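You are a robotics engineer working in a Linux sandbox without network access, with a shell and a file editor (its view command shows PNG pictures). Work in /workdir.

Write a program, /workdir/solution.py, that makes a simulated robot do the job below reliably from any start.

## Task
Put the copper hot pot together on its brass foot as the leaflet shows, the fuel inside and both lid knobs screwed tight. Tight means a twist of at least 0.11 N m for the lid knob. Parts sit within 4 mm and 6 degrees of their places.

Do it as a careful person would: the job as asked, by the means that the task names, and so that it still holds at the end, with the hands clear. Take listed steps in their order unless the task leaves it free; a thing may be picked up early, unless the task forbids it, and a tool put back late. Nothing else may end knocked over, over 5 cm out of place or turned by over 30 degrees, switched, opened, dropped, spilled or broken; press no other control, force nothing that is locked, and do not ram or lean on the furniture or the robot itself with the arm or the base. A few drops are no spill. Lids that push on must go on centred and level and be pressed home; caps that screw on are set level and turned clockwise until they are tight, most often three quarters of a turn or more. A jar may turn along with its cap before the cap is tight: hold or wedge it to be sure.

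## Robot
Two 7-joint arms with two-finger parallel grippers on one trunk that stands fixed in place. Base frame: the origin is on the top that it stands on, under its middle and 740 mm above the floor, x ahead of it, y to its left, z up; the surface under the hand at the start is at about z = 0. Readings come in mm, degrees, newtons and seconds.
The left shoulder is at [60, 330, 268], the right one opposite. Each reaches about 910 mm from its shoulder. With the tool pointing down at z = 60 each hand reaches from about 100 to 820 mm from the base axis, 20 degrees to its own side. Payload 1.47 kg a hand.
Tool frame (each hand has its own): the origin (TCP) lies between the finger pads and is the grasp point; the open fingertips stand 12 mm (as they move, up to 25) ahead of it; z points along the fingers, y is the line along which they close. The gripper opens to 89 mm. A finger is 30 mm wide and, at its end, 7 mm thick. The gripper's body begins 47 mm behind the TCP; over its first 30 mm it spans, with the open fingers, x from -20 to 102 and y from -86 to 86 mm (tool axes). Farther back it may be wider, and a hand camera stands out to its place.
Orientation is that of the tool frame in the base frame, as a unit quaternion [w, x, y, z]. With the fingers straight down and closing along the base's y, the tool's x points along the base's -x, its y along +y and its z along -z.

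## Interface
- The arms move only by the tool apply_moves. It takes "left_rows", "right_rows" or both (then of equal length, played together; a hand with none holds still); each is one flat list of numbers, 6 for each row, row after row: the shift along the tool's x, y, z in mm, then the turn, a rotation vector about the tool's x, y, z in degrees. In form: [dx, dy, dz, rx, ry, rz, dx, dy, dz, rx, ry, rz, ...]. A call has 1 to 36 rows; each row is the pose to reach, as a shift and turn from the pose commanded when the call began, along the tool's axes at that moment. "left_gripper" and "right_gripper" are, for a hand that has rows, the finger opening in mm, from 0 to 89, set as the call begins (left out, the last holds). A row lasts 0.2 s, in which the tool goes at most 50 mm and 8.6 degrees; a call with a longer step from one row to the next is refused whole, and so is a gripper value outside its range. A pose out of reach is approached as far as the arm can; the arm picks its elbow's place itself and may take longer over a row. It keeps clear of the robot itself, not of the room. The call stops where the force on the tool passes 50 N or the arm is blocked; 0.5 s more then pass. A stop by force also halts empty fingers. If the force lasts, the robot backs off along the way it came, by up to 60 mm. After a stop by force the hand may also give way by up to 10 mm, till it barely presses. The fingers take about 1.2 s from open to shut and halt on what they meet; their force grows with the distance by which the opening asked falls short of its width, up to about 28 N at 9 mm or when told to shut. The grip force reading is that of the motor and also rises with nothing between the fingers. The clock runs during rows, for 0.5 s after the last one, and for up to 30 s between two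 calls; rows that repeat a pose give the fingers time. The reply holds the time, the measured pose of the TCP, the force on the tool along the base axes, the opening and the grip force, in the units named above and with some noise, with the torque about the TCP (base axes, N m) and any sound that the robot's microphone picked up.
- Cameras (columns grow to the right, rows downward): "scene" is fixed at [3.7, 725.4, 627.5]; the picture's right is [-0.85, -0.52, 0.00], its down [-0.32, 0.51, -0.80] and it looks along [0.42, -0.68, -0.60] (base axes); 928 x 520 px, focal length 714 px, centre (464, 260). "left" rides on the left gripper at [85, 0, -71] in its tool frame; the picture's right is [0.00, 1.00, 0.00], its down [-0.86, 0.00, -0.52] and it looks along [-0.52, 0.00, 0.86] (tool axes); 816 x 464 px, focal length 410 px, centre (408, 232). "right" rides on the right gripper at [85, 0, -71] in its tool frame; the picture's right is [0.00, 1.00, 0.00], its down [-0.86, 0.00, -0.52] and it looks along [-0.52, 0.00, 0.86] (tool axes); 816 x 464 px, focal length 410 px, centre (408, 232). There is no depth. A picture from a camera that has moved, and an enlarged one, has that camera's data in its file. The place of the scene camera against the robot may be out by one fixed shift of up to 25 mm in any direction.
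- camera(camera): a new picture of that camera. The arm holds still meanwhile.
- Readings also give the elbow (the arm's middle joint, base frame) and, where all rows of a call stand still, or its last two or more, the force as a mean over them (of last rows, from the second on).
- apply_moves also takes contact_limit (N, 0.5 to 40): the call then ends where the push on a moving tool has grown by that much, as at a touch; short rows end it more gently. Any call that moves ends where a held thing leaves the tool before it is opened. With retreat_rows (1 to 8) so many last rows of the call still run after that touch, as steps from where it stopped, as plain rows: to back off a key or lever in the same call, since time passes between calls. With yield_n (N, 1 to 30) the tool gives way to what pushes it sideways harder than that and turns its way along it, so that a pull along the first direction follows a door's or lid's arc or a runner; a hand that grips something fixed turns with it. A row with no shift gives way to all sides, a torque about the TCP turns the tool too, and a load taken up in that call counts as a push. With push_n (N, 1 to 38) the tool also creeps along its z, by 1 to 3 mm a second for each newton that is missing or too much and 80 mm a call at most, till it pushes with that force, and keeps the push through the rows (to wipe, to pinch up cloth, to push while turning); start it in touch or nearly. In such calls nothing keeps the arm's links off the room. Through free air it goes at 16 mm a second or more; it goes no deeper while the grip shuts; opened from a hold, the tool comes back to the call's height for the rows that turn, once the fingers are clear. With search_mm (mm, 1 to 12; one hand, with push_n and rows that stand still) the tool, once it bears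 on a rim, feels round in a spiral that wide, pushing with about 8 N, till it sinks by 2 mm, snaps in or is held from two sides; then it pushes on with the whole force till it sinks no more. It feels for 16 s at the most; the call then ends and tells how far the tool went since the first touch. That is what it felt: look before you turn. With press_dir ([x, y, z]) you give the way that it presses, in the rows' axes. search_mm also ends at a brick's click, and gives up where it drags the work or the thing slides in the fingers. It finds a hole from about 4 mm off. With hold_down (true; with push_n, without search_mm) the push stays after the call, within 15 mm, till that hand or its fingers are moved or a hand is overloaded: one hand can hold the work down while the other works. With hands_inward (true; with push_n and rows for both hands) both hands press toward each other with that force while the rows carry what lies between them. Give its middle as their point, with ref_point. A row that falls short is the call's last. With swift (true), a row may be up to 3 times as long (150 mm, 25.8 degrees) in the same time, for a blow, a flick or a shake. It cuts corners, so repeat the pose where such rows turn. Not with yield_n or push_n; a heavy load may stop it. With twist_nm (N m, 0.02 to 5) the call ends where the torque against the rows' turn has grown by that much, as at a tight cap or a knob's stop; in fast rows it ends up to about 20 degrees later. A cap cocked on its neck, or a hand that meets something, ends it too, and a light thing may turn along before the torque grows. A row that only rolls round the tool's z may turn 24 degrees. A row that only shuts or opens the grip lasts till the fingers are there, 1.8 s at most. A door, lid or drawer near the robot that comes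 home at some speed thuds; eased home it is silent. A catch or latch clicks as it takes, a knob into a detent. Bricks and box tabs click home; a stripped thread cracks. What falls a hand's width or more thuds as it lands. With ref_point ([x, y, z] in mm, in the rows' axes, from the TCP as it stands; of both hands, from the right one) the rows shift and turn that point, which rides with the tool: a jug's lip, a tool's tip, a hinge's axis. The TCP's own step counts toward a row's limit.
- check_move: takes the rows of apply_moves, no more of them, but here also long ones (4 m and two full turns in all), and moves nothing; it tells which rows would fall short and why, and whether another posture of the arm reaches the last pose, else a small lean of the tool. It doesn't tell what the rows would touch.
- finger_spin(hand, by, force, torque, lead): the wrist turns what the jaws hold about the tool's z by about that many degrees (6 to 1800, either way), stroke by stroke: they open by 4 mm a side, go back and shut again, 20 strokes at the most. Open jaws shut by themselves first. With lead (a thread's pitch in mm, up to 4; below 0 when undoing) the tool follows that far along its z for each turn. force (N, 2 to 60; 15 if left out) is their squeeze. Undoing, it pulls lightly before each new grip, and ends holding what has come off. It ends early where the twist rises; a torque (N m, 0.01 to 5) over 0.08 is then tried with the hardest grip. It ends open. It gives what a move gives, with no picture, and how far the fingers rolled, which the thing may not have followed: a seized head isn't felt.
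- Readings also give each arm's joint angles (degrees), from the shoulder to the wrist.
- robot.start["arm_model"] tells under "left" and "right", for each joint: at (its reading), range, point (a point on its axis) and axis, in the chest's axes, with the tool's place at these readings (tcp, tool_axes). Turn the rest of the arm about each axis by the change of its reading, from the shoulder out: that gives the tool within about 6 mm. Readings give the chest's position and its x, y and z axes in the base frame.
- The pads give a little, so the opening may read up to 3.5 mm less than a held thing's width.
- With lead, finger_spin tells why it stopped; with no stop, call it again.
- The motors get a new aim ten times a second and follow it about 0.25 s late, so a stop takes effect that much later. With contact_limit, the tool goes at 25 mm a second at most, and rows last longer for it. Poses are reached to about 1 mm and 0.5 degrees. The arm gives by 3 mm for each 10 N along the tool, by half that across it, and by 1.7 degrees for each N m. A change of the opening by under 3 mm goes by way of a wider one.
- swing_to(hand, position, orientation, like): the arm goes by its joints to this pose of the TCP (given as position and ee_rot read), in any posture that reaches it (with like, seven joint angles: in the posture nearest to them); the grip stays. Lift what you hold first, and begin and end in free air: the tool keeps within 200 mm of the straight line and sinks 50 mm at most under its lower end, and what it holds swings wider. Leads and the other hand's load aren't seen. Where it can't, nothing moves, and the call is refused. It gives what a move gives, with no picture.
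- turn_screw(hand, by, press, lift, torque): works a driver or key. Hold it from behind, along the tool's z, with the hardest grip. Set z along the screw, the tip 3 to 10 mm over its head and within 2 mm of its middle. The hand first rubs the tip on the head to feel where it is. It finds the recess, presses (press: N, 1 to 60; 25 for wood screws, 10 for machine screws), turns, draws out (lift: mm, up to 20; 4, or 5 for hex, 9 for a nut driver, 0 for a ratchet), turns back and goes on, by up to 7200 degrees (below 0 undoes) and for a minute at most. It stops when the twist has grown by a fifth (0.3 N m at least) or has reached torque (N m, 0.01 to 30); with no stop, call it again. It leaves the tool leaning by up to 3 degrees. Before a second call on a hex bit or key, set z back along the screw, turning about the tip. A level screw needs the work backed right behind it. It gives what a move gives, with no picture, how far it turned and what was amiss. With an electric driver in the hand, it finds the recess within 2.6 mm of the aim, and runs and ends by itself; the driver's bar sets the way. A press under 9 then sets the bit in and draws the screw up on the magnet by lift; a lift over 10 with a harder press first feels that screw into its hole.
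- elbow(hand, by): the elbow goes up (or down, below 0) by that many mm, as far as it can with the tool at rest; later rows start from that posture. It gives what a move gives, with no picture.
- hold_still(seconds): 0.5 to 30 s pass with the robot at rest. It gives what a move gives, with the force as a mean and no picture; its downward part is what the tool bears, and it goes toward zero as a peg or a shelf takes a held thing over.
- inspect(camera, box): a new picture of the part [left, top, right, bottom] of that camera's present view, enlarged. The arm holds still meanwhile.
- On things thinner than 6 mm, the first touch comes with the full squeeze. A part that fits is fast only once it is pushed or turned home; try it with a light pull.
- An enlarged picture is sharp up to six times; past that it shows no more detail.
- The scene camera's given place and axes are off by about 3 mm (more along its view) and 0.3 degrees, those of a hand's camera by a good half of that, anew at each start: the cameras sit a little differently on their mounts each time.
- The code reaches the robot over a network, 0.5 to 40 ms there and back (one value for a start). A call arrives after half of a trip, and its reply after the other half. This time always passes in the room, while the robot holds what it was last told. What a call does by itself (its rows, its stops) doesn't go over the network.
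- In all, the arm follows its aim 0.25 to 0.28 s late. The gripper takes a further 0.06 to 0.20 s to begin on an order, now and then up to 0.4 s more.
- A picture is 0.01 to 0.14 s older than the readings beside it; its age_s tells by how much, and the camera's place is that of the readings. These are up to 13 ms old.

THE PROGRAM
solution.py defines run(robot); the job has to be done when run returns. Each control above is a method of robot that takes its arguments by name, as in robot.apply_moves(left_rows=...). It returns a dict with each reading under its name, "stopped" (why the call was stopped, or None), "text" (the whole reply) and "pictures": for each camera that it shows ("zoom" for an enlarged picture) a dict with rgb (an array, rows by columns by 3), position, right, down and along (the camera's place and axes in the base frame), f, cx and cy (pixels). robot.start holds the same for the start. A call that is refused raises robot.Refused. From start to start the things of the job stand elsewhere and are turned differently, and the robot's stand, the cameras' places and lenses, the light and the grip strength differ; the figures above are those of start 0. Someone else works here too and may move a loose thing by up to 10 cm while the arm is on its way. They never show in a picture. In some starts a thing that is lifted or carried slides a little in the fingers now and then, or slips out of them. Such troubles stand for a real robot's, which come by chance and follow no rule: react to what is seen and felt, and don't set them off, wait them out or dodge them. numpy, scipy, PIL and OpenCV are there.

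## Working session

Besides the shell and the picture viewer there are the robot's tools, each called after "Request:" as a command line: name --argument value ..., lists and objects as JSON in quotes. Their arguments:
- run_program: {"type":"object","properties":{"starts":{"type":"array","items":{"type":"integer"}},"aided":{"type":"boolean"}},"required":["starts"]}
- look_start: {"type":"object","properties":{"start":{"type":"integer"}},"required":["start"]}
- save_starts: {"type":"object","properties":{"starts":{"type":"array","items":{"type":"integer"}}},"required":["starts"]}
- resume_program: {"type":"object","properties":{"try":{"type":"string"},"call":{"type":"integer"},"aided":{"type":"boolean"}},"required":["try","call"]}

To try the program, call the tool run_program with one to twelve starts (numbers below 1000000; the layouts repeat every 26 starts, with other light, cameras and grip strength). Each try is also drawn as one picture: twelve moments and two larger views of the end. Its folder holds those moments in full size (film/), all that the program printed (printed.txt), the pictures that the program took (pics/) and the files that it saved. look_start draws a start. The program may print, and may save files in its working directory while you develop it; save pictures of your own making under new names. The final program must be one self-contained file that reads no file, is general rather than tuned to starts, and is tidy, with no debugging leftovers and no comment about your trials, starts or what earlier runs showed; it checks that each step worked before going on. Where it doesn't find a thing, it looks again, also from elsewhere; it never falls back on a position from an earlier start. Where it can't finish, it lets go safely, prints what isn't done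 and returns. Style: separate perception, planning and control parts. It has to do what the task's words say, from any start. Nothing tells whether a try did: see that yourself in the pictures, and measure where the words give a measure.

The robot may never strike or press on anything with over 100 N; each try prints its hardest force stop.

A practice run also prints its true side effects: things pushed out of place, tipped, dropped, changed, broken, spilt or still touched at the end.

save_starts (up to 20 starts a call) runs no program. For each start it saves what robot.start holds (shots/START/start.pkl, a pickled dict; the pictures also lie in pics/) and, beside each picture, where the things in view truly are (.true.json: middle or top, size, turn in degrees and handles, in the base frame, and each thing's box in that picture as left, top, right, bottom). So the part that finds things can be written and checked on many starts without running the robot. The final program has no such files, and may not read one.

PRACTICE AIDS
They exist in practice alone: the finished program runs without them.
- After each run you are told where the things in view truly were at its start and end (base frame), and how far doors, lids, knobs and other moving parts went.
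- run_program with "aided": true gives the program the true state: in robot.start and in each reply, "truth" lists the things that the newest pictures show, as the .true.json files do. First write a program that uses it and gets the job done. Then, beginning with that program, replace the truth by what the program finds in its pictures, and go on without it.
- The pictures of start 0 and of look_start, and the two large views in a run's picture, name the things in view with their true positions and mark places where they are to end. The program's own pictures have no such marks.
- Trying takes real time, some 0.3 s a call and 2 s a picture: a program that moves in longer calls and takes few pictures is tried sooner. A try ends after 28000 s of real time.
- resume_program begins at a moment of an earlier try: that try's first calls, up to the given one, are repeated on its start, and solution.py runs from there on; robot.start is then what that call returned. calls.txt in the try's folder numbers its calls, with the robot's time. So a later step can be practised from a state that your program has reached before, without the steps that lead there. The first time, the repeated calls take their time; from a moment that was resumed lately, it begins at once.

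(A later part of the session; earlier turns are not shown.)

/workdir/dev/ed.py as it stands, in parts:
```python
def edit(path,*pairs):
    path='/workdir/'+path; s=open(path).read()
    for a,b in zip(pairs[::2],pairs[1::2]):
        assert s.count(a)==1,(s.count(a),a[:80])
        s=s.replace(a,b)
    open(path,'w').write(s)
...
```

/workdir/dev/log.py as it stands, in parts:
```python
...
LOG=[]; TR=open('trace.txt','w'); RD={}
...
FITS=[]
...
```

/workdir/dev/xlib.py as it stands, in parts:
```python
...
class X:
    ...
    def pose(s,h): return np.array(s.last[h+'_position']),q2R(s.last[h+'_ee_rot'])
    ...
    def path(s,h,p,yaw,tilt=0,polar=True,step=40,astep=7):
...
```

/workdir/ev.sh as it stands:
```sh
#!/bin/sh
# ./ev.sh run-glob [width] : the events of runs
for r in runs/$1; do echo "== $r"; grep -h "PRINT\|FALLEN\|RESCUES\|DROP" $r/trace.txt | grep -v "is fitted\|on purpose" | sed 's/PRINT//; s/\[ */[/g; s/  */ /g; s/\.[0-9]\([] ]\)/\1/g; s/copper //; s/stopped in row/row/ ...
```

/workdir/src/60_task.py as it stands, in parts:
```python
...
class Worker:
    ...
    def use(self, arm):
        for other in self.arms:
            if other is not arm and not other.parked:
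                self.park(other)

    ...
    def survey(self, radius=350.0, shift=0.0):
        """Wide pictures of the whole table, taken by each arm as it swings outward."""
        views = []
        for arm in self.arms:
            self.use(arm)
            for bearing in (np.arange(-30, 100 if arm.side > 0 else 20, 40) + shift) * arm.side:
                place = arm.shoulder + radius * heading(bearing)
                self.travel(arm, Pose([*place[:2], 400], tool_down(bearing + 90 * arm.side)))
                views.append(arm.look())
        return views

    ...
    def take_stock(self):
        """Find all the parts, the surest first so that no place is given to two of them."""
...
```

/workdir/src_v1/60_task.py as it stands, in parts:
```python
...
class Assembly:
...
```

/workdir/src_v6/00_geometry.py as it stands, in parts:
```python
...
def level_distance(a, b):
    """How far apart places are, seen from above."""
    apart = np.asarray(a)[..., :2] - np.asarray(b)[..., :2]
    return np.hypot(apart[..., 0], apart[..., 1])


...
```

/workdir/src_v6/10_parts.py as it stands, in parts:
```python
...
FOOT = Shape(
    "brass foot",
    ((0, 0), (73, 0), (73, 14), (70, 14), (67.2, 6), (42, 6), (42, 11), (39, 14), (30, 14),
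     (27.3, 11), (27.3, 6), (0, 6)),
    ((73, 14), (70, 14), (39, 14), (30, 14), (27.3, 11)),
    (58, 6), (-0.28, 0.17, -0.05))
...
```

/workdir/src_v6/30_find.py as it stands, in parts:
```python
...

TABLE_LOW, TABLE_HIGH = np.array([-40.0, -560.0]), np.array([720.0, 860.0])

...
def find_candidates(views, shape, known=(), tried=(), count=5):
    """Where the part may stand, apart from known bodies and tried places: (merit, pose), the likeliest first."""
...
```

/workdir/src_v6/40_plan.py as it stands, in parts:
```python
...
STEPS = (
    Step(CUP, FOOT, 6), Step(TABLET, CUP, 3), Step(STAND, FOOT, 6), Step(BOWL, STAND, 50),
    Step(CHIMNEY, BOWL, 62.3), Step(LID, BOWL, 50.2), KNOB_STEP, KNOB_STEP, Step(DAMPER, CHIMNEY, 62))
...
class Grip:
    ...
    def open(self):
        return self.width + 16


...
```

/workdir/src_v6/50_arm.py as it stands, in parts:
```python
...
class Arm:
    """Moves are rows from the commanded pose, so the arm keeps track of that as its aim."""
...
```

Request:
run_program --starts '[2024,2025,2026,2027,2045,2046,2047,2049]'

```text
start 2024: the program ran to its end; ended at 594 s after 472 calls; force stops 0; side effects: none; picture: runs/031_start2024/film.png
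truly, at the start (base frame, mm): brass foot middle [249.0, 85.0, 7.0], turned -157.0 degrees; fuel cup middle [428.0, 205.0, 11.0], turned 21.0 degrees; fuel tablet middle [409.0, 44.0, 9.0], turned 9.0 degrees; vented stand middle [415.0, 321.0, 29.0], turned 97.0 degrees; copper bowl middle [237.0, 295.0, 38.0], turned 0.0 degrees; copper chimney middle [474.0, -27.0, 35.0], turned 85.0 degrees; ring lid middle [304.0, -129.0, 16.0], turned -91.0 degrees; brass damper middle [485.0, -241.0, 16.0], turned -51.0 degrees; lid knob middle [169.0, -156.0, 13.0], turned 169.0 degrees; lid knob middle [527.0, -171.0, 13.0], turned -109.0 degrees; copper pot leaflet middle [630.0, 70.0, 133.0], turned -90.0 degrees; slotted divider middle [346.0, -386.0, 37.0], turned 0.0 degrees; slotted divider middle [346.0, -421.0, 37.0], turned 0.0 degrees; slotted divider middle [346.0, -456.0, 37.0], turned 0.0 degrees; divider rack middle [346.0, -439.0, 14.0], turned -90.0 degrees; slotted divider middle [346.0, -491.0, 37.0], turned 0.0 degrees
truly, at the end (base frame, mm): brass foot middle [249.0, 85.0, 7.0], turned -157.0 degrees; fuel cup middle [250.0, 85.0, 17.0], turned -9.0 degrees; vented stand middle [250.0, 85.0, 35.0], turned 51.0 degrees; copper bowl middle [250.0, 86.0, 94.0], turned 43.0 degrees; copper chimney middle [250.0, 86.0, 153.0], turned 68.0 degrees; ring lid middle [250.0, 85.0, 122.0], turned -136.0 degrees; brass damper middle [250.0, 86.0, 196.0], turned 9.0 degrees; lid knob middle [297.0, 131.0, 128.0], turned 79.0 degrees; lid knob middle [203.0, 40.0, 128.0], turned -33.0 degrees; food tray middle [266.0, 545.0, 6.0], turned -90.0 degrees; square pot middle [346.0, -675.0, 32.0], turned -90.0 degrees; slotted divider middle [346.0, -491.0,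 37.0], turned 0.0 degrees; slotted divider middle [346.0, -456.0, 37.0], turned 0.0 degrees; slotted divider middle [346.0, -421.0, 37.0], turned 0.0 degrees; divider rack middle [346.0, -439.0, 14.0], turned -90.0 degrees; slotted divider middle [346.0, -386.0, 37.0], turned 0.0 degrees
[594] The hot pot is together.

start 2025: the program ran to its end; ended at 637 s after 536 calls; force stops 0; side effects: none; picture: runs/031_start2025/film.png
truly, at the start (base frame, mm): brass foot middle [191.0, 78.0, 7.0], turned -61.0 degrees; fuel cup middle [368.0, 121.0, 11.0], turned 140.0 degrees; fuel tablet middle [453.0, 51.0, 9.0], turned 86.0 degrees; vented stand middle [521.0, 332.0, 29.0], turned -107.0 degrees; copper bowl middle [256.0, 304.0, 38.0], turned -69.0 degrees; copper chimney middle [376.0, 23.0, 35.0], turned 57.0 degrees; ring lid middle [260.0, -167.0, 16.0], turned -79.0 degrees; brass damper middle [408.0, -60.0, 16.0], turned -107.0 degrees; lid knob middle [478.0, -199.0, 13.0], turned 153.0 degrees; lid knob middle [336.0, -307.0, 13.0], turned -176.0 degrees; copper pot leaflet middle [627.0, -4.0, 133.0], turned -88.0 degrees; slotted divider middle [346.0, -386.0, 37.0], turned 0.0 degrees; bitter melon ring middle [375.0, 508.0, 13.0], turned 141.0 degrees; slotted divider middle [346.0, -421.0, 37.0], turned 0.0 degrees; bitter melon ring middle [302.0, 508.0, 13.0], turned 124.0 degrees; slotted divider middle [346.0, -456.0, 37.0], turned 0.0 degrees
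truly, at the end (base frame, mm): brass foot middle [191.0, 78.0, 7.0], turned -61.0 degrees; fuel cup middle [191.0, 78.0, 17.0], turned 155.0 degrees; fuel tablet middle [192.0, 78.0, 19.0], turned 117.0 degrees; vented stand middle [190.0, 76.0, 35.0], turned -168.0 degrees; copper bowl middle [190.0, 75.0, 94.0], turned 145.0 degrees; copper chimney middle [191.0, 76.0, 153.0], turned 37.0 degrees; ring lid middle [190.0, 76.0, 122.0], turned -34.0 degrees; brass damper middle [191.0, 76.0, 196.0], turned -77.0 degrees; lid knob middle [136.0, 112.0, 128.0], turned 68.0 degrees; lid knob middle [244.0, 39.0, 128.0], turned 86.0 degrees; pierced corn round middle [229.0, 582.0, 17.0], turned 107.0 degrees; pierced corn round middle [156.0, 582.0, 17.0], turned 90.0 degrees; pierced corn round middle [302.0, 582.0, 17.0], turned 124.0 degrees; pierced lotus slice middle [208.0, 695.0, 12.0], turned 141.0 degrees; bitter melon ring middle [229.0, 508.0, 13.0], turned 107.0 degrees; fish cake tube middle [131.0, 695.0, 17.0], turned 141.0 degrees
[637] The hot pot is together.

start 2026: the program ran to its end; ended at 579 s after 497 calls; force stops 0; side effects: none; picture: runs/031_start2026/film.png
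truly, at the start (base frame, mm): brass foot middle [255.0, 384.0, 7.0], turned -95.0 degrees; fuel cup middle [401.0, 377.0, 11.0], turned 14.0 degrees; fuel tablet middle [407.0, 453.0, 9.0], turned -63.0 degrees; vented stand middle [373.0, 545.0, 29.0], turned 86.0 degrees; copper chimney middle [448.0, 167.0, 35.0], turned 167.0 degrees; ring lid middle [176.0, 177.0, 16.0], turned -85.0 degrees; brass damper middle [424.0, 264.0, 16.0], turned -107.0 degrees; lid knob middle [327.0, 109.0, 13.0], turned -23.0 degrees; lid knob middle [473.0, 102.0, 13.0], turned -16.0 degrees; slotted divider middle [346.0, -86.0, 37.0], turned 0.0 degrees; copper pot leaflet middle [630.0, 370.0, 133.0], turned -90.0 degrees; slotted divider middle [346.0, -121.0, 37.0], turned 0.0 degrees; slotted divider middle [346.0, -156.0, 37.0], turned 0.0 degrees; divider rack middle [346.0, -139.0, 14.0], turned -90.0 degrees; slotted divider middle [346.0, -191.0, 37.0], turned 0.0 degrees; bitter melon ring middle [375.0, 808.0, 13.0], turned 141.0 degrees
truly, at the end (base frame, mm): brass foot middle [255.0, 384.0, 7.0], turned -95.0 degrees; fuel cup middle [256.0, 384.0, 17.0], turned 29.0 degrees; vented stand middle [256.0, 385.0, 35.0], turned 69.0 degrees; copper bowl middle [255.0, 386.0, 94.0], turned -76.0 degrees; copper chimney middle [255.0, 386.0, 153.0], turned -150.0 degrees; ring lid middle [255.0, 386.0, 122.0], turned -75.0 degrees; brass damper middle [255.0, 385.0, 196.0], turned -77.0 degrees; lid knob middle [239.0, 449.0, 128.0], turned -132.0 degrees; lid knob middle [272.0, 323.0, 128.0], turned -21.0 degrees; bitter melon ring middle [229.0, 808.0, 13.0], turned 107.0 degrees; bitter melon ring middle [156.0, 808.0, 13.0], turned 90.0 degrees; bitter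 melon ring middle [302.0, 808.0, 13.0], turned 124.0 degrees; bitter melon ring middle [375.0, 808.0, 13.0], turned 141.0 degrees; food tray middle [266.0, 845.0, 6.0], turned -90.0 degrees; square pot middle [346.0, -375.0, 32.0], turned -90.0 degrees; pierced corn round middle [229.0, 882.0, 17.0], turned 107.0 degrees
[579] The hot pot is together.

start 2027: the program ran to its end; ended at 594 s after 484 calls; force stops 0; side effects: none; picture: runs/031_start2027/film.png
truly, at the start (base frame, mm): brass foot middle [272.0, 176.0, 7.0], turned -101.0 degrees; fuel cup middle [444.0, 272.0, 11.0], turned -4.0 degrees; fuel tablet middle [431.0, 195.0, 9.0], turned 96.0 degrees; vented stand middle [398.0, 391.0, 29.0], turned 102.0 degrees; copper bowl middle [234.0, 431.0, 38.0], turned -1.0 degrees; copper chimney middle [463.0, 42.0, 35.0], turned 81.0 degrees; ring lid middle [238.0, -38.0, 16.0], turned -30.0 degrees; brass damper middle [400.0, -158.0, 16.0], turned -32.0 degrees; lid knob middle [406.0, 121.0, 13.0], turned -119.0 degrees; lid knob middle [439.0, -22.0, 13.0], turned -61.0 degrees; copper pot leaflet middle [637.0, 223.0, 133.0], turned -90.0 degrees; bitter melon ring middle [303.0, 608.0, 13.0], turned 124.0 degrees; bitter melon ring middle [375.0, 608.0, 13.0], turned 141.0 degrees; food tray middle [266.0, 645.0, 6.0], turned -90.0 degrees; pierced corn round middle [303.0, 682.0, 17.0], turned 124.0 degrees; pierced corn round middle [375.0, 682.0, 17.0], turned 141.0 degrees
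truly, at the end (base frame, mm): brass foot middle [273.0, 176.0, 7.0], turned -101.0 degrees; vented stand middle [272.0, 177.0, 35.0], turned 58.0 degrees; copper bowl middle [271.0, 178.0, 94.0], turned -122.0 degrees; copper chimney middle [272.0, 177.0, 153.0], turned 79.0 degrees; ring lid middle [271.0, 177.0, 122.0], turned 58.0 degrees; brass damper middle [273.0, 177.0, 196.0], turned -17.0 degrees; lid knob middle [306.0, 232.0, 128.0], turned 24.0 degrees; lid knob middle [237.0, 122.0, 128.0], turned -62.0 degrees; food tray middle [266.0, 645.0, 6.0], turned -90.0 degrees; square pot middle [346.0, -575.0, 32.0], turned -90.0 degrees; bitter melon ring middle [375.0, 608.0, 13.0], turned 141.0 degrees; pierced corn round middle [375.0, 682.0, 17.0], turned 141.0 degrees; slotted divider middle [346.0, -392.0, 37.0], turned 0.0 degrees; slotted divider middle [346.0, -356.0, 37.0], turned 0.0 degrees; slotted divider middle [346.0, -322.0, 37.0], turned 0.0 degrees; slate stand middle [319.0, 910.0, 16.0], turned -90.0 degrees
[594] The hot pot is together.

start 2045: the program ran to its end; ended at 583 s after 470 calls; force stops 0; side effects: none; picture: runs/031_start2045/film.png
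truly, at the start (base frame, mm): brass foot middle [287.0, 362.0, 7.0], turned -85.0 degrees; fuel cup middle [365.0, 228.0, 11.0], turned 173.0 degrees; fuel tablet middle [425.0, 500.0, 9.0], turned 173.0 degrees; vented stand middle [316.0, 605.0, 29.0], turned -127.0 degrees; copper bowl middle [138.0, 562.0, 38.0], turned -176.0 degrees; copper chimney middle [475.0, 310.0, 35.0], turned 91.0 degrees; ring lid middle [189.0, 159.0, 16.0], turned 89.0 degrees; brass damper middle [342.0, 104.0, 16.0], turned 13.0 degrees; lid knob middle [324.0, 24.0, 13.0], turned 134.0 degrees; lid knob middle [391.0, 42.0, 13.0], turned 151.0 degrees; slotted divider middle [346.0, -86.0, 37.0], turned 0.0 degrees; slotted divider middle [346.0, -122.0, 37.0], turned 0.0 degrees; slotted divider middle [346.0, -156.0, 37.0], turned 0.0 degrees; divider rack middle [346.0, -139.0, 14.0], turned -90.0 degrees; copper pot leaflet middle [627.0, 368.0, 133.0], turned -92.0 degrees; slotted divider middle [346.0, -192.0, 37.0], turned 0.0 degrees
truly, at the end (base frame, mm): brass foot middle [287.0, 362.0, 7.0], turned -85.0 degrees; fuel cup middle [287.0, 361.0, 17.0], turned -157.0 degrees; vented stand middle [288.0, 362.0, 35.0], turned -112.0 degrees; copper bowl middle [287.0, 361.0, 94.0], turned 105.0 degrees; copper chimney middle [287.0, 361.0, 153.0], turned 107.0 degrees; ring lid middle [288.0, 361.0, 122.0], turned 106.0 degrees; brass damper middle [287.0, 362.0, 196.0], turned 58.0 degrees; lid knob middle [306.0, 298.0, 128.0], turned -120.0 degrees; lid knob middle [271.0, 423.0, 128.0], turned 43.0 degrees; square pot middle [346.0, -375.0, 32.0], turned -90.0 degrees
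[583] The hot pot is together.

start 2046: the program ran to its end; ended at 593 s after 467 calls; force stops 0; side effects: none; picture: runs/031_start2046/film.png
truly, at the start (base frame, mm): brass foot middle [258.0, 198.0, 7.0], turned -81.0 degrees; fuel cup middle [454.0, 288.0, 11.0], turned -56.0 degrees; fuel tablet middle [408.0, 210.0, 9.0], turned 104.0 degrees; vented stand middle [395.0, 425.0, 29.0], turned 92.0 degrees; copper bowl middle [236.0, 422.0, 38.0], turned -101.0 degrees; copper chimney middle [433.0, 116.0, 35.0], turned 104.0 degrees; ring lid middle [180.0, -32.0, 16.0], turned 14.0 degrees; brass damper middle [523.0, -186.0, 16.0], turned -122.0 degrees; lid knob middle [481.0, -69.0, 13.0], turned -103.0 degrees; lid knob middle [340.0, 72.0, 13.0], turned 32.0 degrees; copper pot leaflet middle [632.0, 161.0, 133.0], turned -89.0 degrees; bitter melon ring middle [375.0, 608.0, 13.0], turned 141.0 degrees; bitter melon ring middle [302.0, 608.0, 13.0], turned 124.0 degrees; pierced corn round middle [375.0, 682.0, 17.0], turned 141.0 degrees; bitter melon ring middle [229.0, 608.0, 13.0], turned 107.0 degrees; pierced corn round middle [302.0, 682.0, 17.0], turned 124.0 degrees
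truly, at the end (base frame, mm): brass foot middle [258.0, 198.0, 7.0], turned -81.0 degrees; fuel cup middle [259.0, 197.0, 17.0], turned -70.0 degrees; vented stand middle [259.0, 197.0, 35.0], turned 45.0 degrees; copper bowl middle [259.0, 196.0, 94.0], turned -121.0 degrees; copper chimney middle [259.0, 196.0, 153.0], turned 103.0 degrees; ring lid middle [258.0, 196.0, 122.0], turned 58.0 degrees; brass damper middle [258.0, 197.0, 196.0], turned -77.0 degrees; lid knob middle [293.0, 251.0, 128.0], turned 16.0 degrees; lid knob middle [224.0, 141.0, 128.0], turned -19.0 degrees; bitter melon ring middle [229.0, 608.0, 13.0], turned 107.0 degrees; pierced corn round middle [229.0, 682.0, 17.0], turned 107.0 degrees; bitter melon ring middle [156.0, 608.0, 13.0], turned 90.0 degrees; bitter melon ring middle [302.0, 608.0, 13.0], turned 124.0 degrees; pierced corn round middle [156.0, 682.0, 17.0], turned 90.0 degrees; pierced corn round middle [302.0, 682.0, 17.0], turned 124.0 degrees; food tray middle [266.0, 645.0, 6.0], turned -90.0 degrees
[593] The hot pot is together.

start 2047: the program ran to its end; ended at 602 s after 483 calls; force stops 0; side effects: none; picture: runs/031_start2047/film.png
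truly, at the start (base frame, mm): brass foot middle [213.0, 88.0, 7.0], turned -57.0 degrees; fuel cup middle [412.0, 181.0, 11.0], turned 40.0 degrees; fuel tablet middle [366.0, 9.0, 9.0], turned -13.0 degrees; vented stand middle [463.0, 330.0, 29.0], turned 96.0 degrees; copper bowl middle [286.0, 329.0, 38.0], turned -98.0 degrees; copper chimney middle [467.0, 16.0, 35.0], turned 91.0 degrees; ring lid middle [298.0, -225.0, 16.0], turned -65.0 degrees; brass damper middle [474.0, -238.0, 16.0], turned -153.0 degrees; lid knob middle [377.0, -53.0, 13.0], turned 59.0 degrees; lid knob middle [369.0, 65.0, 13.0], turned -128.0 degrees; copper pot leaflet middle [628.0, 45.0, 133.0], turned -91.0 degrees; bitter melon ring middle [375.0, 508.0, 13.0], turned 141.0 degrees; bitter melon ring middle [302.0, 508.0, 13.0], turned 124.0 degrees; slotted divider middle [346.0, -386.0, 37.0], turned 0.0 degrees; bitter melon ring middle [229.0, 508.0, 13.0], turned 107.0 degrees; food tray middle [266.0, 545.0, 6.0], turned -90.0 degrees
truly, at the end (base frame, mm): brass foot middle [213.0, 87.0, 7.0], turned -57.0 degrees; copper bowl middle [211.0, 88.0, 94.0], turned -149.0 degrees; copper chimney middle [212.0, 89.0, 153.0], turned 76.0 degrees; ring lid middle [212.0, 87.0, 122.0], turned 32.0 degrees; brass damper middle [213.0, 89.0, 196.0], turned -93.0 degrees; lid knob middle [267.0, 121.0, 128.0], turned -153.0 degrees; lid knob middle [157.0, 52.0, 128.0], turned 101.0 degrees; pierced corn round middle [229.0, 582.0, 17.0], turned 107.0 degrees; pierced corn round middle [156.0, 582.0, 17.0], turned 90.0 degrees; pierced corn round middle [302.0, 582.0, 17.0], turned 124.0 degrees; pierced lotus slice middle [208.0, 695.0, 12.0], turned 141.0 degrees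; bitter melon ring middle [229.0, 508.0, 13.0], turned 107.0 degrees; square pot middle [346.0, -675.0, 32.0], turned -90.0 degrees; slotted divider middle [346.0, -491.0, 37.0], turned 0.0 degrees; food tray middle [266.0, 545.0, 6.0], turned -90.0 degrees; fish cake tube middle [131.0, 695.0, 17.0], turned 141.0 degrees
[602] The hot pot is together.

start 2049: the program ran to its end; ended at 588 s after 474 calls; force stops 0; side effects: none; picture: runs/031_start2049/film.png
truly, at the start (base frame, mm): brass foot middle [223.0, 73.0, 7.0], turned -119.0 degrees; fuel cup middle [431.0, 235.0, 11.0], turned 162.0 degrees; fuel tablet middle [410.0, 68.0, 9.0], turned -123.0 degrees; vented stand middle [434.0, 382.0, 29.0], turned -90.0 degrees; copper bowl middle [251.0, 277.0, 38.0], turned -176.0 degrees; copper chimney middle [466.0, -62.0, 35.0], turned 101.0 degrees; ring lid middle [245.0, -155.0, 16.0], turned -65.0 degrees; brass damper middle [409.0, -145.0, 16.0], turned -175.0 degrees; lid knob middle [422.0, -338.0, 13.0], turned 68.0 degrees; lid knob middle [431.0, -224.0, 13.0], turned 153.0 degrees; slotted divider middle [346.0, -386.0, 37.0], turned 0.0 degrees; copper pot leaflet middle [638.0, 73.0, 133.0], turned -90.0 degrees; slotted divider middle [346.0, -421.0, 37.0], turned 0.0 degrees; slotted divider middle [346.0, -456.0, 37.0], turned 0.0 degrees; divider rack middle [346.0, -439.0, 14.0], turned -90.0 degrees; slotted divider middle [346.0, -491.0, 37.0], turned 0.0 degrees
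truly, at the end (base frame, mm): brass foot middle [223.0, 73.0, 7.0], turned -119.0 degrees; fuel cup middle [223.0, 73.0, 17.0], turned 117.0 degrees; fuel tablet middle [222.0, 71.0, 19.0], turned -137.0 degrees; vented stand middle [223.0, 72.0, 35.0], turned -152.0 degrees; copper bowl middle [222.0, 71.0, 94.0], turned 162.0 degrees; copper chimney middle [222.0, 71.0, 153.0], turned 83.0 degrees; ring lid middle [222.0, 71.0, 122.0], turned -16.0 degrees; brass damper middle [222.0, 72.0, 196.0], turned -129.0 degrees; lid knob middle [285.0, 54.0, 128.0], turned 40.0 degrees; lid knob middle [160.0, 89.0, 128.0], turned 62.0 degrees; pierced corn round middle [229.0, 582.0, 17.0], turned 107.0 degrees; pierced corn round middle [156.0, 582.0, 17.0], turned 90.0 degrees; pierced corn round middle [302.0, 582.0, 17.0], turned 124.0 degrees; pierced lotus slice middle [208.0, 695.0, 12.0], turned 141.0 degrees; bitter melon ring middle [229.0, 508.0, 13.0], turned 107.0 degrees; food tray middle [266.0, 545.0, 6.0], turned -90.0 degrees
[588] The hot pot is together.
```

```bash
cd /workdir; ./ev.sh '031_*' 130 | grep -v "hot pot is\|is tight at 0.[12]" | uniq | head -40; grep -h "KNOB" runs/031_start2025/trace.txt; grep -h "SITS" runs/031_start2025/trace.txt | tail -2
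```

```text
== runs/031_start2024
== runs/031_start2025
== runs/031_start2026
[232] Setback: row 10 (left hand): the held thing left the tool.
== runs/031_start2027
== runs/031_start2045
[65] Setback: the arm fell short.
[91] The fuel cup stopped 4 mm over its seat.
== runs/031_start2046
== runs/031_start2047
== runs/031_start2049
[ 389.2] KNOB True lid [  0.1   1.6 106. ] twist -0.2 r 64.9 z 9.1
[ 589.4] KNOB True lid [ -0.3  -2.1 106. ] twist 0.7 r 64.6 z 8.7
[ 608.0] KNOB True lid [ -0.3  -1.7 106. ] twist 1.5 r 64.7 z 8.7
[ 234.8] SITS ring lid True [ -1.   -0.6 106. ] yaw -30.3
[ 631.6] SITS brass damper True [ -0.   -1.4 180.4] yaw 30.0
```

```bash
cd /workdir && python3 - <<'E'
import sys; sys.path.insert(0,'dev')
from ed import *
edit('src/30_find.py',"np.array([-40.0, -560.0]), np.array([720.0, 860.0])","np.array([-40.0, -860.0]), np.array([720.0, 860.0])")
edit('src/60_task.py',"(np.arange(-30, 100 if arm.side > 0 else 20, 40) + shift) * arm.side","(np.arange(-30, 100, 40) + shift) * arm.side")
E
cat > dev/stock.py <<'E'


def run(robot):
    job=Assembly(robot); truth={}
    call=Arm.call
    def c(self,control,**k):
        r=call(self,control,**k)
        for x in r.get('truth') or []: truth[(x['name'],tuple(np.round(np.array(x['centre'])[:2]/15)))]=x['centre']
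        return r
    Arm.call=c
    views=job.survey(); job.survey=lambda:views; job.take_stock(); job.use(None)
    out=[]
    for shape in dict.fromkeys([FOOT]+[s.shape for s in STEPS]):
        T=[p for (n,_),p in truth.items() if n==shape.name]
        off=lambda p:min([level_distance(p,t) for t in T],default=999)
        C=find_candidates(views,shape)
        good=[m for m,p in C if off(p.p)<15]; bad=[(m,p) for m,p in C if off(p.p)>=15]
        got=[off(b.pose.p) for b in job.scene.loose if b.shape is shape]
        out.append((shape.name,good,[(m,p.p) for m,p in bad],got))
    pickle.dump((out,job.scene.room.far_edge,job.scene.room.heights),open('stock.pkl','wb')); pickle.dump((LOG,FITS),open('log.pkl','wb'))
E
./build.sh log stock
```

```text
(no output)
```

Request:
run_program --starts '[2014,2015,2016,2020,2022,2025]' --aided true

```text
start 2014: the program ran to its end; ended at 41 s after 26 calls; force stops 0; side effects: none; picture: runs/032_start2014/film.png
truly, at the start (base frame, mm): brass foot middle [261.0, 359.0, 7.0], turned -102.0 degrees; fuel cup middle [423.0, 473.0, 11.0], turned -99.0 degrees; fuel tablet middle [489.0, 402.0, 9.0], turned -165.0 degrees; vented stand middle [443.0, 595.0, 29.0], turned 21.0 degrees; copper bowl middle [199.0, 579.0, 38.0], turned 48.0 degrees; copper chimney middle [466.0, 327.0, 35.0], turned -179.0 degrees; ring lid middle [296.0, 140.0, 16.0], turned 18.0 degrees; brass damper middle [394.0, 325.0, 16.0], turned 93.0 degrees; lid knob middle [386.0, 9.0, 13.0], turned -6.0 degrees; lid knob middle [463.0, 216.0, 13.0], turned 151.0 degrees; slotted divider middle [346.0, -86.0, 37.0], turned 0.0 degrees; slotted divider middle [346.0, -122.0, 37.0], turned 0.0 degrees; slotted divider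 middle [346.0, -156.0, 37.0], turned 0.0 degrees; divider rack middle [346.0, -139.0, 14.0], turned -90.0 degrees; slotted divider middle [346.0, -192.0, 37.0], turned 0.0 degrees; copper pot leaflet middle [630.0, 339.0, 133.0], turned -89.0 degrees
truly, at the end (base frame, mm): brass foot middle [261.0, 359.0, 7.0], turned -102.0 degrees; fuel cup middle [423.0, 473.0, 11.0], turned -99.0 degrees; fuel tablet middle [489.0, 402.0, 9.0], turned -165.0 degrees; vented stand middle [443.0, 595.0, 29.0], turned 21.0 degrees; copper bowl middle [199.0, 579.0, 38.0], turned 48.0 degrees; copper chimney middle [466.0, 327.0, 35.0], turned -179.0 degrees; ring lid middle [296.0, 140.0, 16.0], turned 18.0 degrees; brass damper middle [394.0, 325.0, 16.0], turned 93.0 degrees; lid knob middle [386.0, 9.0, 13.0], turned -6.0 degrees; lid knob middle [463.0, 216.0, 13.0], turned 151.0 degrees; bitter melon ring middle [229.0, 808.0, 13.0], turned 107.0 degrees; bitter melon ring middle [157.0, 808.0, 13.0], turned 90.0 degrees; bitter melon ring middle [303.0, 808.0, 13.0], turned 124.0 degrees; bitter melon ring middle [375.0, 808.0, 13.0], turned 141.0 degrees; food tray middle [266.0, 845.0, 6.0], turned -90.0 degrees; pierced corn round middle [229.0, 882.0, 17.0], turned 107.0 degrees

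start 2015: the program ran to its end; ended at 45 s after 26 calls; force stops 0; side effects: none; picture: runs/032_start2015/film.png
truly, at the start (base frame, mm): brass foot middle [309.0, 74.0, 7.0], turned 145.0 degrees; fuel cup middle [477.0, 197.0, 11.0], turned 102.0 degrees; fuel tablet middle [468.0, 66.0, 9.0], turned -68.0 degrees; vented stand middle [444.0, 317.0, 29.0], turned 88.0 degrees; copper bowl middle [240.0, 291.0, 38.0], turned 104.0 degrees; copper chimney middle [471.0, -12.0, 35.0], turned -123.0 degrees; ring lid middle [303.0, -127.0, 16.0], turned -90.0 degrees; brass damper middle [342.0, -273.0, 16.0], turned 11.0 degrees; lid knob middle [478.0, -99.0, 13.0], turned -41.0 degrees; lid knob middle [475.0, -245.0, 13.0], turned 74.0 degrees; copper pot leaflet middle [630.0, 70.0, 133.0], turned -90.0 degrees; slotted divider middle [346.0, -386.0, 37.0], turned 0.0 degrees; divider rack middle [346.0, -439.0, 14.0], turned -90.0 degrees; bitter melon ring middle [375.0, 508.0, 13.0], turned 141.0 degrees; bitter melon ring middle [303.0, 508.0, 13.0], turned 124.0 degrees; bitter melon ring middle [229.0, 508.0, 13.0], turned 107.0 degrees
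truly, at the end (base frame, mm): brass foot middle [309.0, 74.0, 7.0], turned 145.0 degrees; fuel cup middle [477.0, 197.0, 11.0], turned 102.0 degrees; fuel tablet middle [468.0, 66.0, 9.0], turned -68.0 degrees; vented stand middle [444.0, 317.0, 29.0], turned 88.0 degrees; copper bowl middle [240.0, 291.0, 38.0], turned 104.0 degrees; copper chimney middle [471.0, -12.0, 35.0], turned -123.0 degrees; ring lid middle [303.0, -127.0, 16.0], turned -90.0 degrees; brass damper middle [342.0, -273.0, 16.0], turned 11.0 degrees; lid knob middle [478.0, -99.0, 13.0], turned -41.0 degrees; lid knob middle [475.0, -245.0, 13.0], turned 74.0 degrees; pierced corn round middle [229.0, 582.0, 17.0], turned 107.0 degrees; pierced corn round middle [157.0, 582.0, 17.0], turned 90.0 degrees; pierced corn round middle [303.0, 582.0, 17.0], turned 124.0 degrees; pierced lotus slice middle [208.0, 695.0, 12.0], turned 141.0 degrees; bitter melon ring middle [229.0, 508.0, 13.0], turned 107.0 degrees; food tray middle [266.0, 545.0, 6.0], turned -90.0 degrees

start 2016: the program ran to its end; ended at 42 s after 26 calls; force stops 0; side effects: none; picture: runs/032_start2016/film.png
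truly, at the start (base frame, mm): brass foot middle [283.0, 409.0, 7.0], turned -106.0 degrees; fuel cup middle [467.0, 441.0, 11.0], turned 23.0 degrees; fuel tablet middle [337.0, 272.0, 9.0], turned 117.0 degrees; vented stand middle [459.0, 705.0, 29.0], turned -27.0 degrees; copper bowl middle [218.0, 612.0, 38.0], turned -98.0 degrees; copper chimney middle [359.0, 548.0, 35.0], turned 171.0 degrees; ring lid middle [319.0, 136.0, 16.0], turned 87.0 degrees; brass damper middle [460.0, 596.0, 16.0], turned -56.0 degrees; lid knob middle [449.0, 284.0, 13.0], turned 73.0 degrees; lid knob middle [443.0, 96.0, 13.0], turned 170.0 degrees; slotted divider middle [346.0, -36.0, 37.0], turned 0.0 degrees; slotted divider middle [346.0, -71.0, 37.0], turned 0.0 degrees; slotted divider middle [346.0, -106.0, 37.0], turned 0.0 degrees; slotted divider middle [346.0, -141.0, 37.0], turned 0.0 degrees; divider rack middle [346.0, -89.0, 14.0], turned -90.0 degrees; copper pot leaflet middle [632.0, 409.0, 133.0], turned -89.0 degrees
truly, at the end (base frame, mm): brass foot middle [283.0, 409.0, 7.0], turned -106.0 degrees; fuel cup middle [467.0, 441.0, 11.0], turned 23.0 degrees; fuel tablet middle [337.0, 272.0, 9.0], turned 117.0 degrees; vented stand middle [459.0, 705.0, 29.0], turned -27.0 degrees; copper bowl middle [218.0, 612.0, 38.0], turned -98.0 degrees; copper chimney middle [359.0, 548.0, 35.0], turned 171.0 degrees; ring lid middle [319.0, 136.0, 16.0], turned 87.0 degrees; brass damper middle [460.0, 596.0, 16.0], turned -56.0 degrees; lid knob middle [449.0, 284.0, 13.0], turned 73.0 degrees; lid knob middle [443.0, 96.0, 13.0], turned 170.0 degrees; bitter melon ring middle [229.0, 858.0, 13.0], turned 107.0 degrees; bitter melon ring middle [156.0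, 858.0, 13.0], turned 90.0 degrees; bitter melon ring middle [302.0, 858.0, 13.0], turned 124.0 degrees; bitter melon ring middle [375.0, 858.0, 13.0], turned 141.0 degrees; food tray middle [266.0, 895.0, 6.0], turned -90.0 degrees; square pot middle [346.0, -325.0, 32.0], turned -90.0 degrees

start 2020: the program ran to its end; ended at 40 s after 26 calls; force stops 0; side effects: none; picture: runs/032_start2020/film.png
truly, at the start (base frame, mm): brass foot middle [258.0, 198.0, 7.0], turned -81.0 degrees; fuel cup middle [454.0, 288.0, 11.0], turned -56.0 degrees; fuel tablet middle [408.0, 210.0, 9.0], turned 104.0 degrees; vented stand middle [395.0, 425.0, 29.0], turned 92.0 degrees; copper bowl middle [236.0, 422.0, 38.0], turned -101.0 degrees; copper chimney middle [433.0, 116.0, 35.0], turned 104.0 degrees; ring lid middle [180.0, -32.0, 16.0], turned 14.0 degrees; brass damper middle [523.0, -186.0, 16.0], turned -122.0 degrees; lid knob middle [481.0, -69.0, 13.0], turned -103.0 degrees; lid knob middle [340.0, 72.0, 13.0], turned 32.0 degrees; copper pot leaflet middle [632.0, 161.0, 133.0], turned -89.0 degrees; bitter melon ring middle [375.0, 608.0, 13.0], turned 141.0 degrees; bitter melon ring middle [302.0, 608.0, 13.0], turned 124.0 degrees; food tray middle [266.0, 645.0, 6.0], turned -90.0 degrees; pierced corn round middle [375.0, 682.0, 17.0], turned 141.0 degrees; pierced corn round middle [302.0, 682.0, 17.0], turned 124.0 degrees
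truly, at the end (base frame, mm): brass foot middle [258.0, 198.0, 7.0], turned -81.0 degrees; fuel cup middle [454.0, 288.0, 11.0], turned -56.0 degrees; fuel tablet middle [408.0, 210.0, 9.0], turned 104.0 degrees; vented stand middle [395.0, 425.0, 29.0], turned 92.0 degrees; copper bowl middle [236.0, 422.0, 38.0], turned -101.0 degrees; copper chimney middle [433.0, 116.0, 35.0], turned 104.0 degrees; ring lid middle [180.0, -32.0, 16.0], turned 14.0 degrees; brass damper middle [523.0, -186.0, 16.0], turned -122.0 degrees; lid knob middle [481.0, -69.0, 13.0], turned -103.0 degrees; lid knob middle [340.0, 72.0, 13.0], turned 32.0 degrees; bitter melon ring middle [229.0, 608.0, 13.0], turned 107.0 degrees; pierced corn round middle [229.0, 682.0, 17.0], turned 107.0 degrees; bitter melon ring middle [156.0, 608.0, 13.0], turned 90.0 degrees; bitter melon ring middle [302.0, 608.0, 13.0], turned 124.0 degrees; pierced corn round middle [156.0, 682.0, 17.0], turned 90.0 degrees; pierced corn round middle [302.0, 682.0, 17.0], turned 124.0 degrees

start 2022: the program ran to its end; ended at 42 s after 26 calls; force stops 0; side effects: none; picture: runs/032_start2022/film.png
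truly, at the start (base frame, mm): brass foot middle [248.0, 420.0, 7.0], turned -90.0 degrees; fuel cup middle [432.0, 509.0, 11.0], turned 102.0 degrees; fuel tablet middle [407.0, 434.0, 9.0], turned -10.0 degrees; vented stand middle [357.0, 641.0, 29.0], turned 94.0 degrees; copper bowl middle [51.0, 571.0, 38.0], turned -172.0 degrees; copper chimney middle [427.0, 339.0, 35.0], turned 84.0 degrees; ring lid middle [246.0, 144.0, 16.0], turned -162.0 degrees; brass damper middle [453.0, 126.0, 16.0], turned -100.0 degrees; lid knob middle [263.0, 576.0, 13.0], turned 92.0 degrees; lid knob middle [106.0, 426.0, 13.0], turned 38.0 degrees; slotted divider middle [296.0, -36.0, 37.0], turned 0.0 degrees; slotted divider middle [296.0, -71.0, 37.0], turned 0.0 degrees; bitter melon ring middle [106.0, 858.0, 13.0], turned 90.0 degrees; slotted divider middle [296.0, -106.0, 37.0], turned 0.0 degrees; bitter melon ring middle [179.0, 858.0, 13.0], turned 107.0 degrees; slotted divider middle [296.0, -141.0, 37.0], turned 0.0 degrees
truly, at the end (base frame, mm): brass foot middle [248.0, 420.0, 7.0], turned -90.0 degrees; fuel cup middle [432.0, 509.0, 11.0], turned 102.0 degrees; fuel tablet middle [407.0, 434.0, 9.0], turned -10.0 degrees; vented stand middle [357.0, 641.0, 29.0], turned 94.0 degrees; copper bowl middle [51.0, 571.0, 38.0], turned -172.0 degrees; copper chimney middle [427.0, 339.0, 35.0], turned 84.0 degrees; ring lid middle [246.0, 144.0, 16.0], turned -162.0 degrees; brass damper middle [453.0, 126.0, 16.0], turned -100.0 degrees; lid knob middle [263.0, 576.0, 13.0], turned 92.0 degrees; lid knob middle [106.0, 426.0, 13.0], turned 38.0 degrees; bitter melon ring middle [252.0, 858.0, 13.0], turned 124.0 degrees; bitter melon ring middle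 [179.0, 858.0, 13.0], turned 107.0 degrees; bitter melon ring middle [325.0, 858.0, 13.0], turned 141.0 degrees; bitter melon ring middle [106.0, 858.0, 13.0], turned 90.0 degrees; food tray middle [216.0, 895.0, 6.0], turned -90.0 degrees; square pot middle [296.0, -325.0, 32.0], turned -90.0 degrees

start 2025: the program ran to its end; ended at 43 s after 26 calls; force stops 0; side effects: none; picture: runs/032_start2025/film.png
truly, at the start (base frame, mm): brass foot middle [191.0, 78.0, 7.0], turned -61.0 degrees; fuel cup middle [368.0, 121.0, 11.0], turned 140.0 degrees; fuel tablet middle [453.0, 51.0, 9.0], turned 86.0 degrees; vented stand middle [521.0, 332.0, 29.0], turned -107.0 degrees; copper bowl middle [256.0, 304.0, 38.0], turned -69.0 degrees; copper chimney middle [376.0, 23.0, 35.0], turned 57.0 degrees; ring lid middle [260.0, -167.0, 16.0], turned -79.0 degrees; brass damper middle [408.0, -60.0, 16.0], turned -107.0 degrees; lid knob middle [478.0, -199.0, 13.0], turned 153.0 degrees; lid knob middle [336.0, -307.0, 13.0], turned -176.0 degrees; copper pot leaflet middle [627.0, -4.0, 133.0], turned -88.0 degrees; slotted divider middle [346.0, -386.0, 37.0], turned 0.0 degrees; bitter melon ring middle [375.0, 508.0, 13.0], turned 141.0 degrees; slotted divider middle [346.0, -421.0, 37.0], turned 0.0 degrees; bitter melon ring middle [302.0, 508.0, 13.0], turned 124.0 degrees; slotted divider middle [346.0, -456.0, 37.0], turned 0.0 degrees
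truly, at the end (base frame, mm): brass foot middle [191.0, 78.0, 7.0], turned -61.0 degrees; fuel cup middle [368.0, 121.0, 11.0], turned 140.0 degrees; fuel tablet middle [453.0, 51.0, 9.0], turned 86.0 degrees; vented stand middle [521.0, 332.0, 29.0], turned -107.0 degrees; copper bowl middle [256.0, 304.0, 38.0], turned -69.0 degrees; copper chimney middle [376.0, 23.0, 35.0], turned 57.0 degrees; ring lid middle [260.0, -167.0, 16.0], turned -79.0 degrees; brass damper middle [408.0, -60.0, 16.0], turned -107.0 degrees; lid knob middle [478.0, -199.0, 13.0], turned 153.0 degrees; lid knob middle [336.0, -307.0, 13.0], turned -176.0 degrees; pierced corn round middle [229.0, 582.0, 17.0], turned 107.0 degrees; pierced corn round middle [156.0, 582.0, 17.0], turned 90.0 degrees; pierced corn round middle [302.0, 582.0, 17.0], turned 124.0 degrees; pierced lotus slice middle [208.0, 695.0, 12.0], turned 141.0 degrees; bitter melon ring middle [229.0, 508.0, 13.0], turned 107.0 degrees; food tray middle [266.0, 545.0, 6.0], turned -90.0 degrees
```

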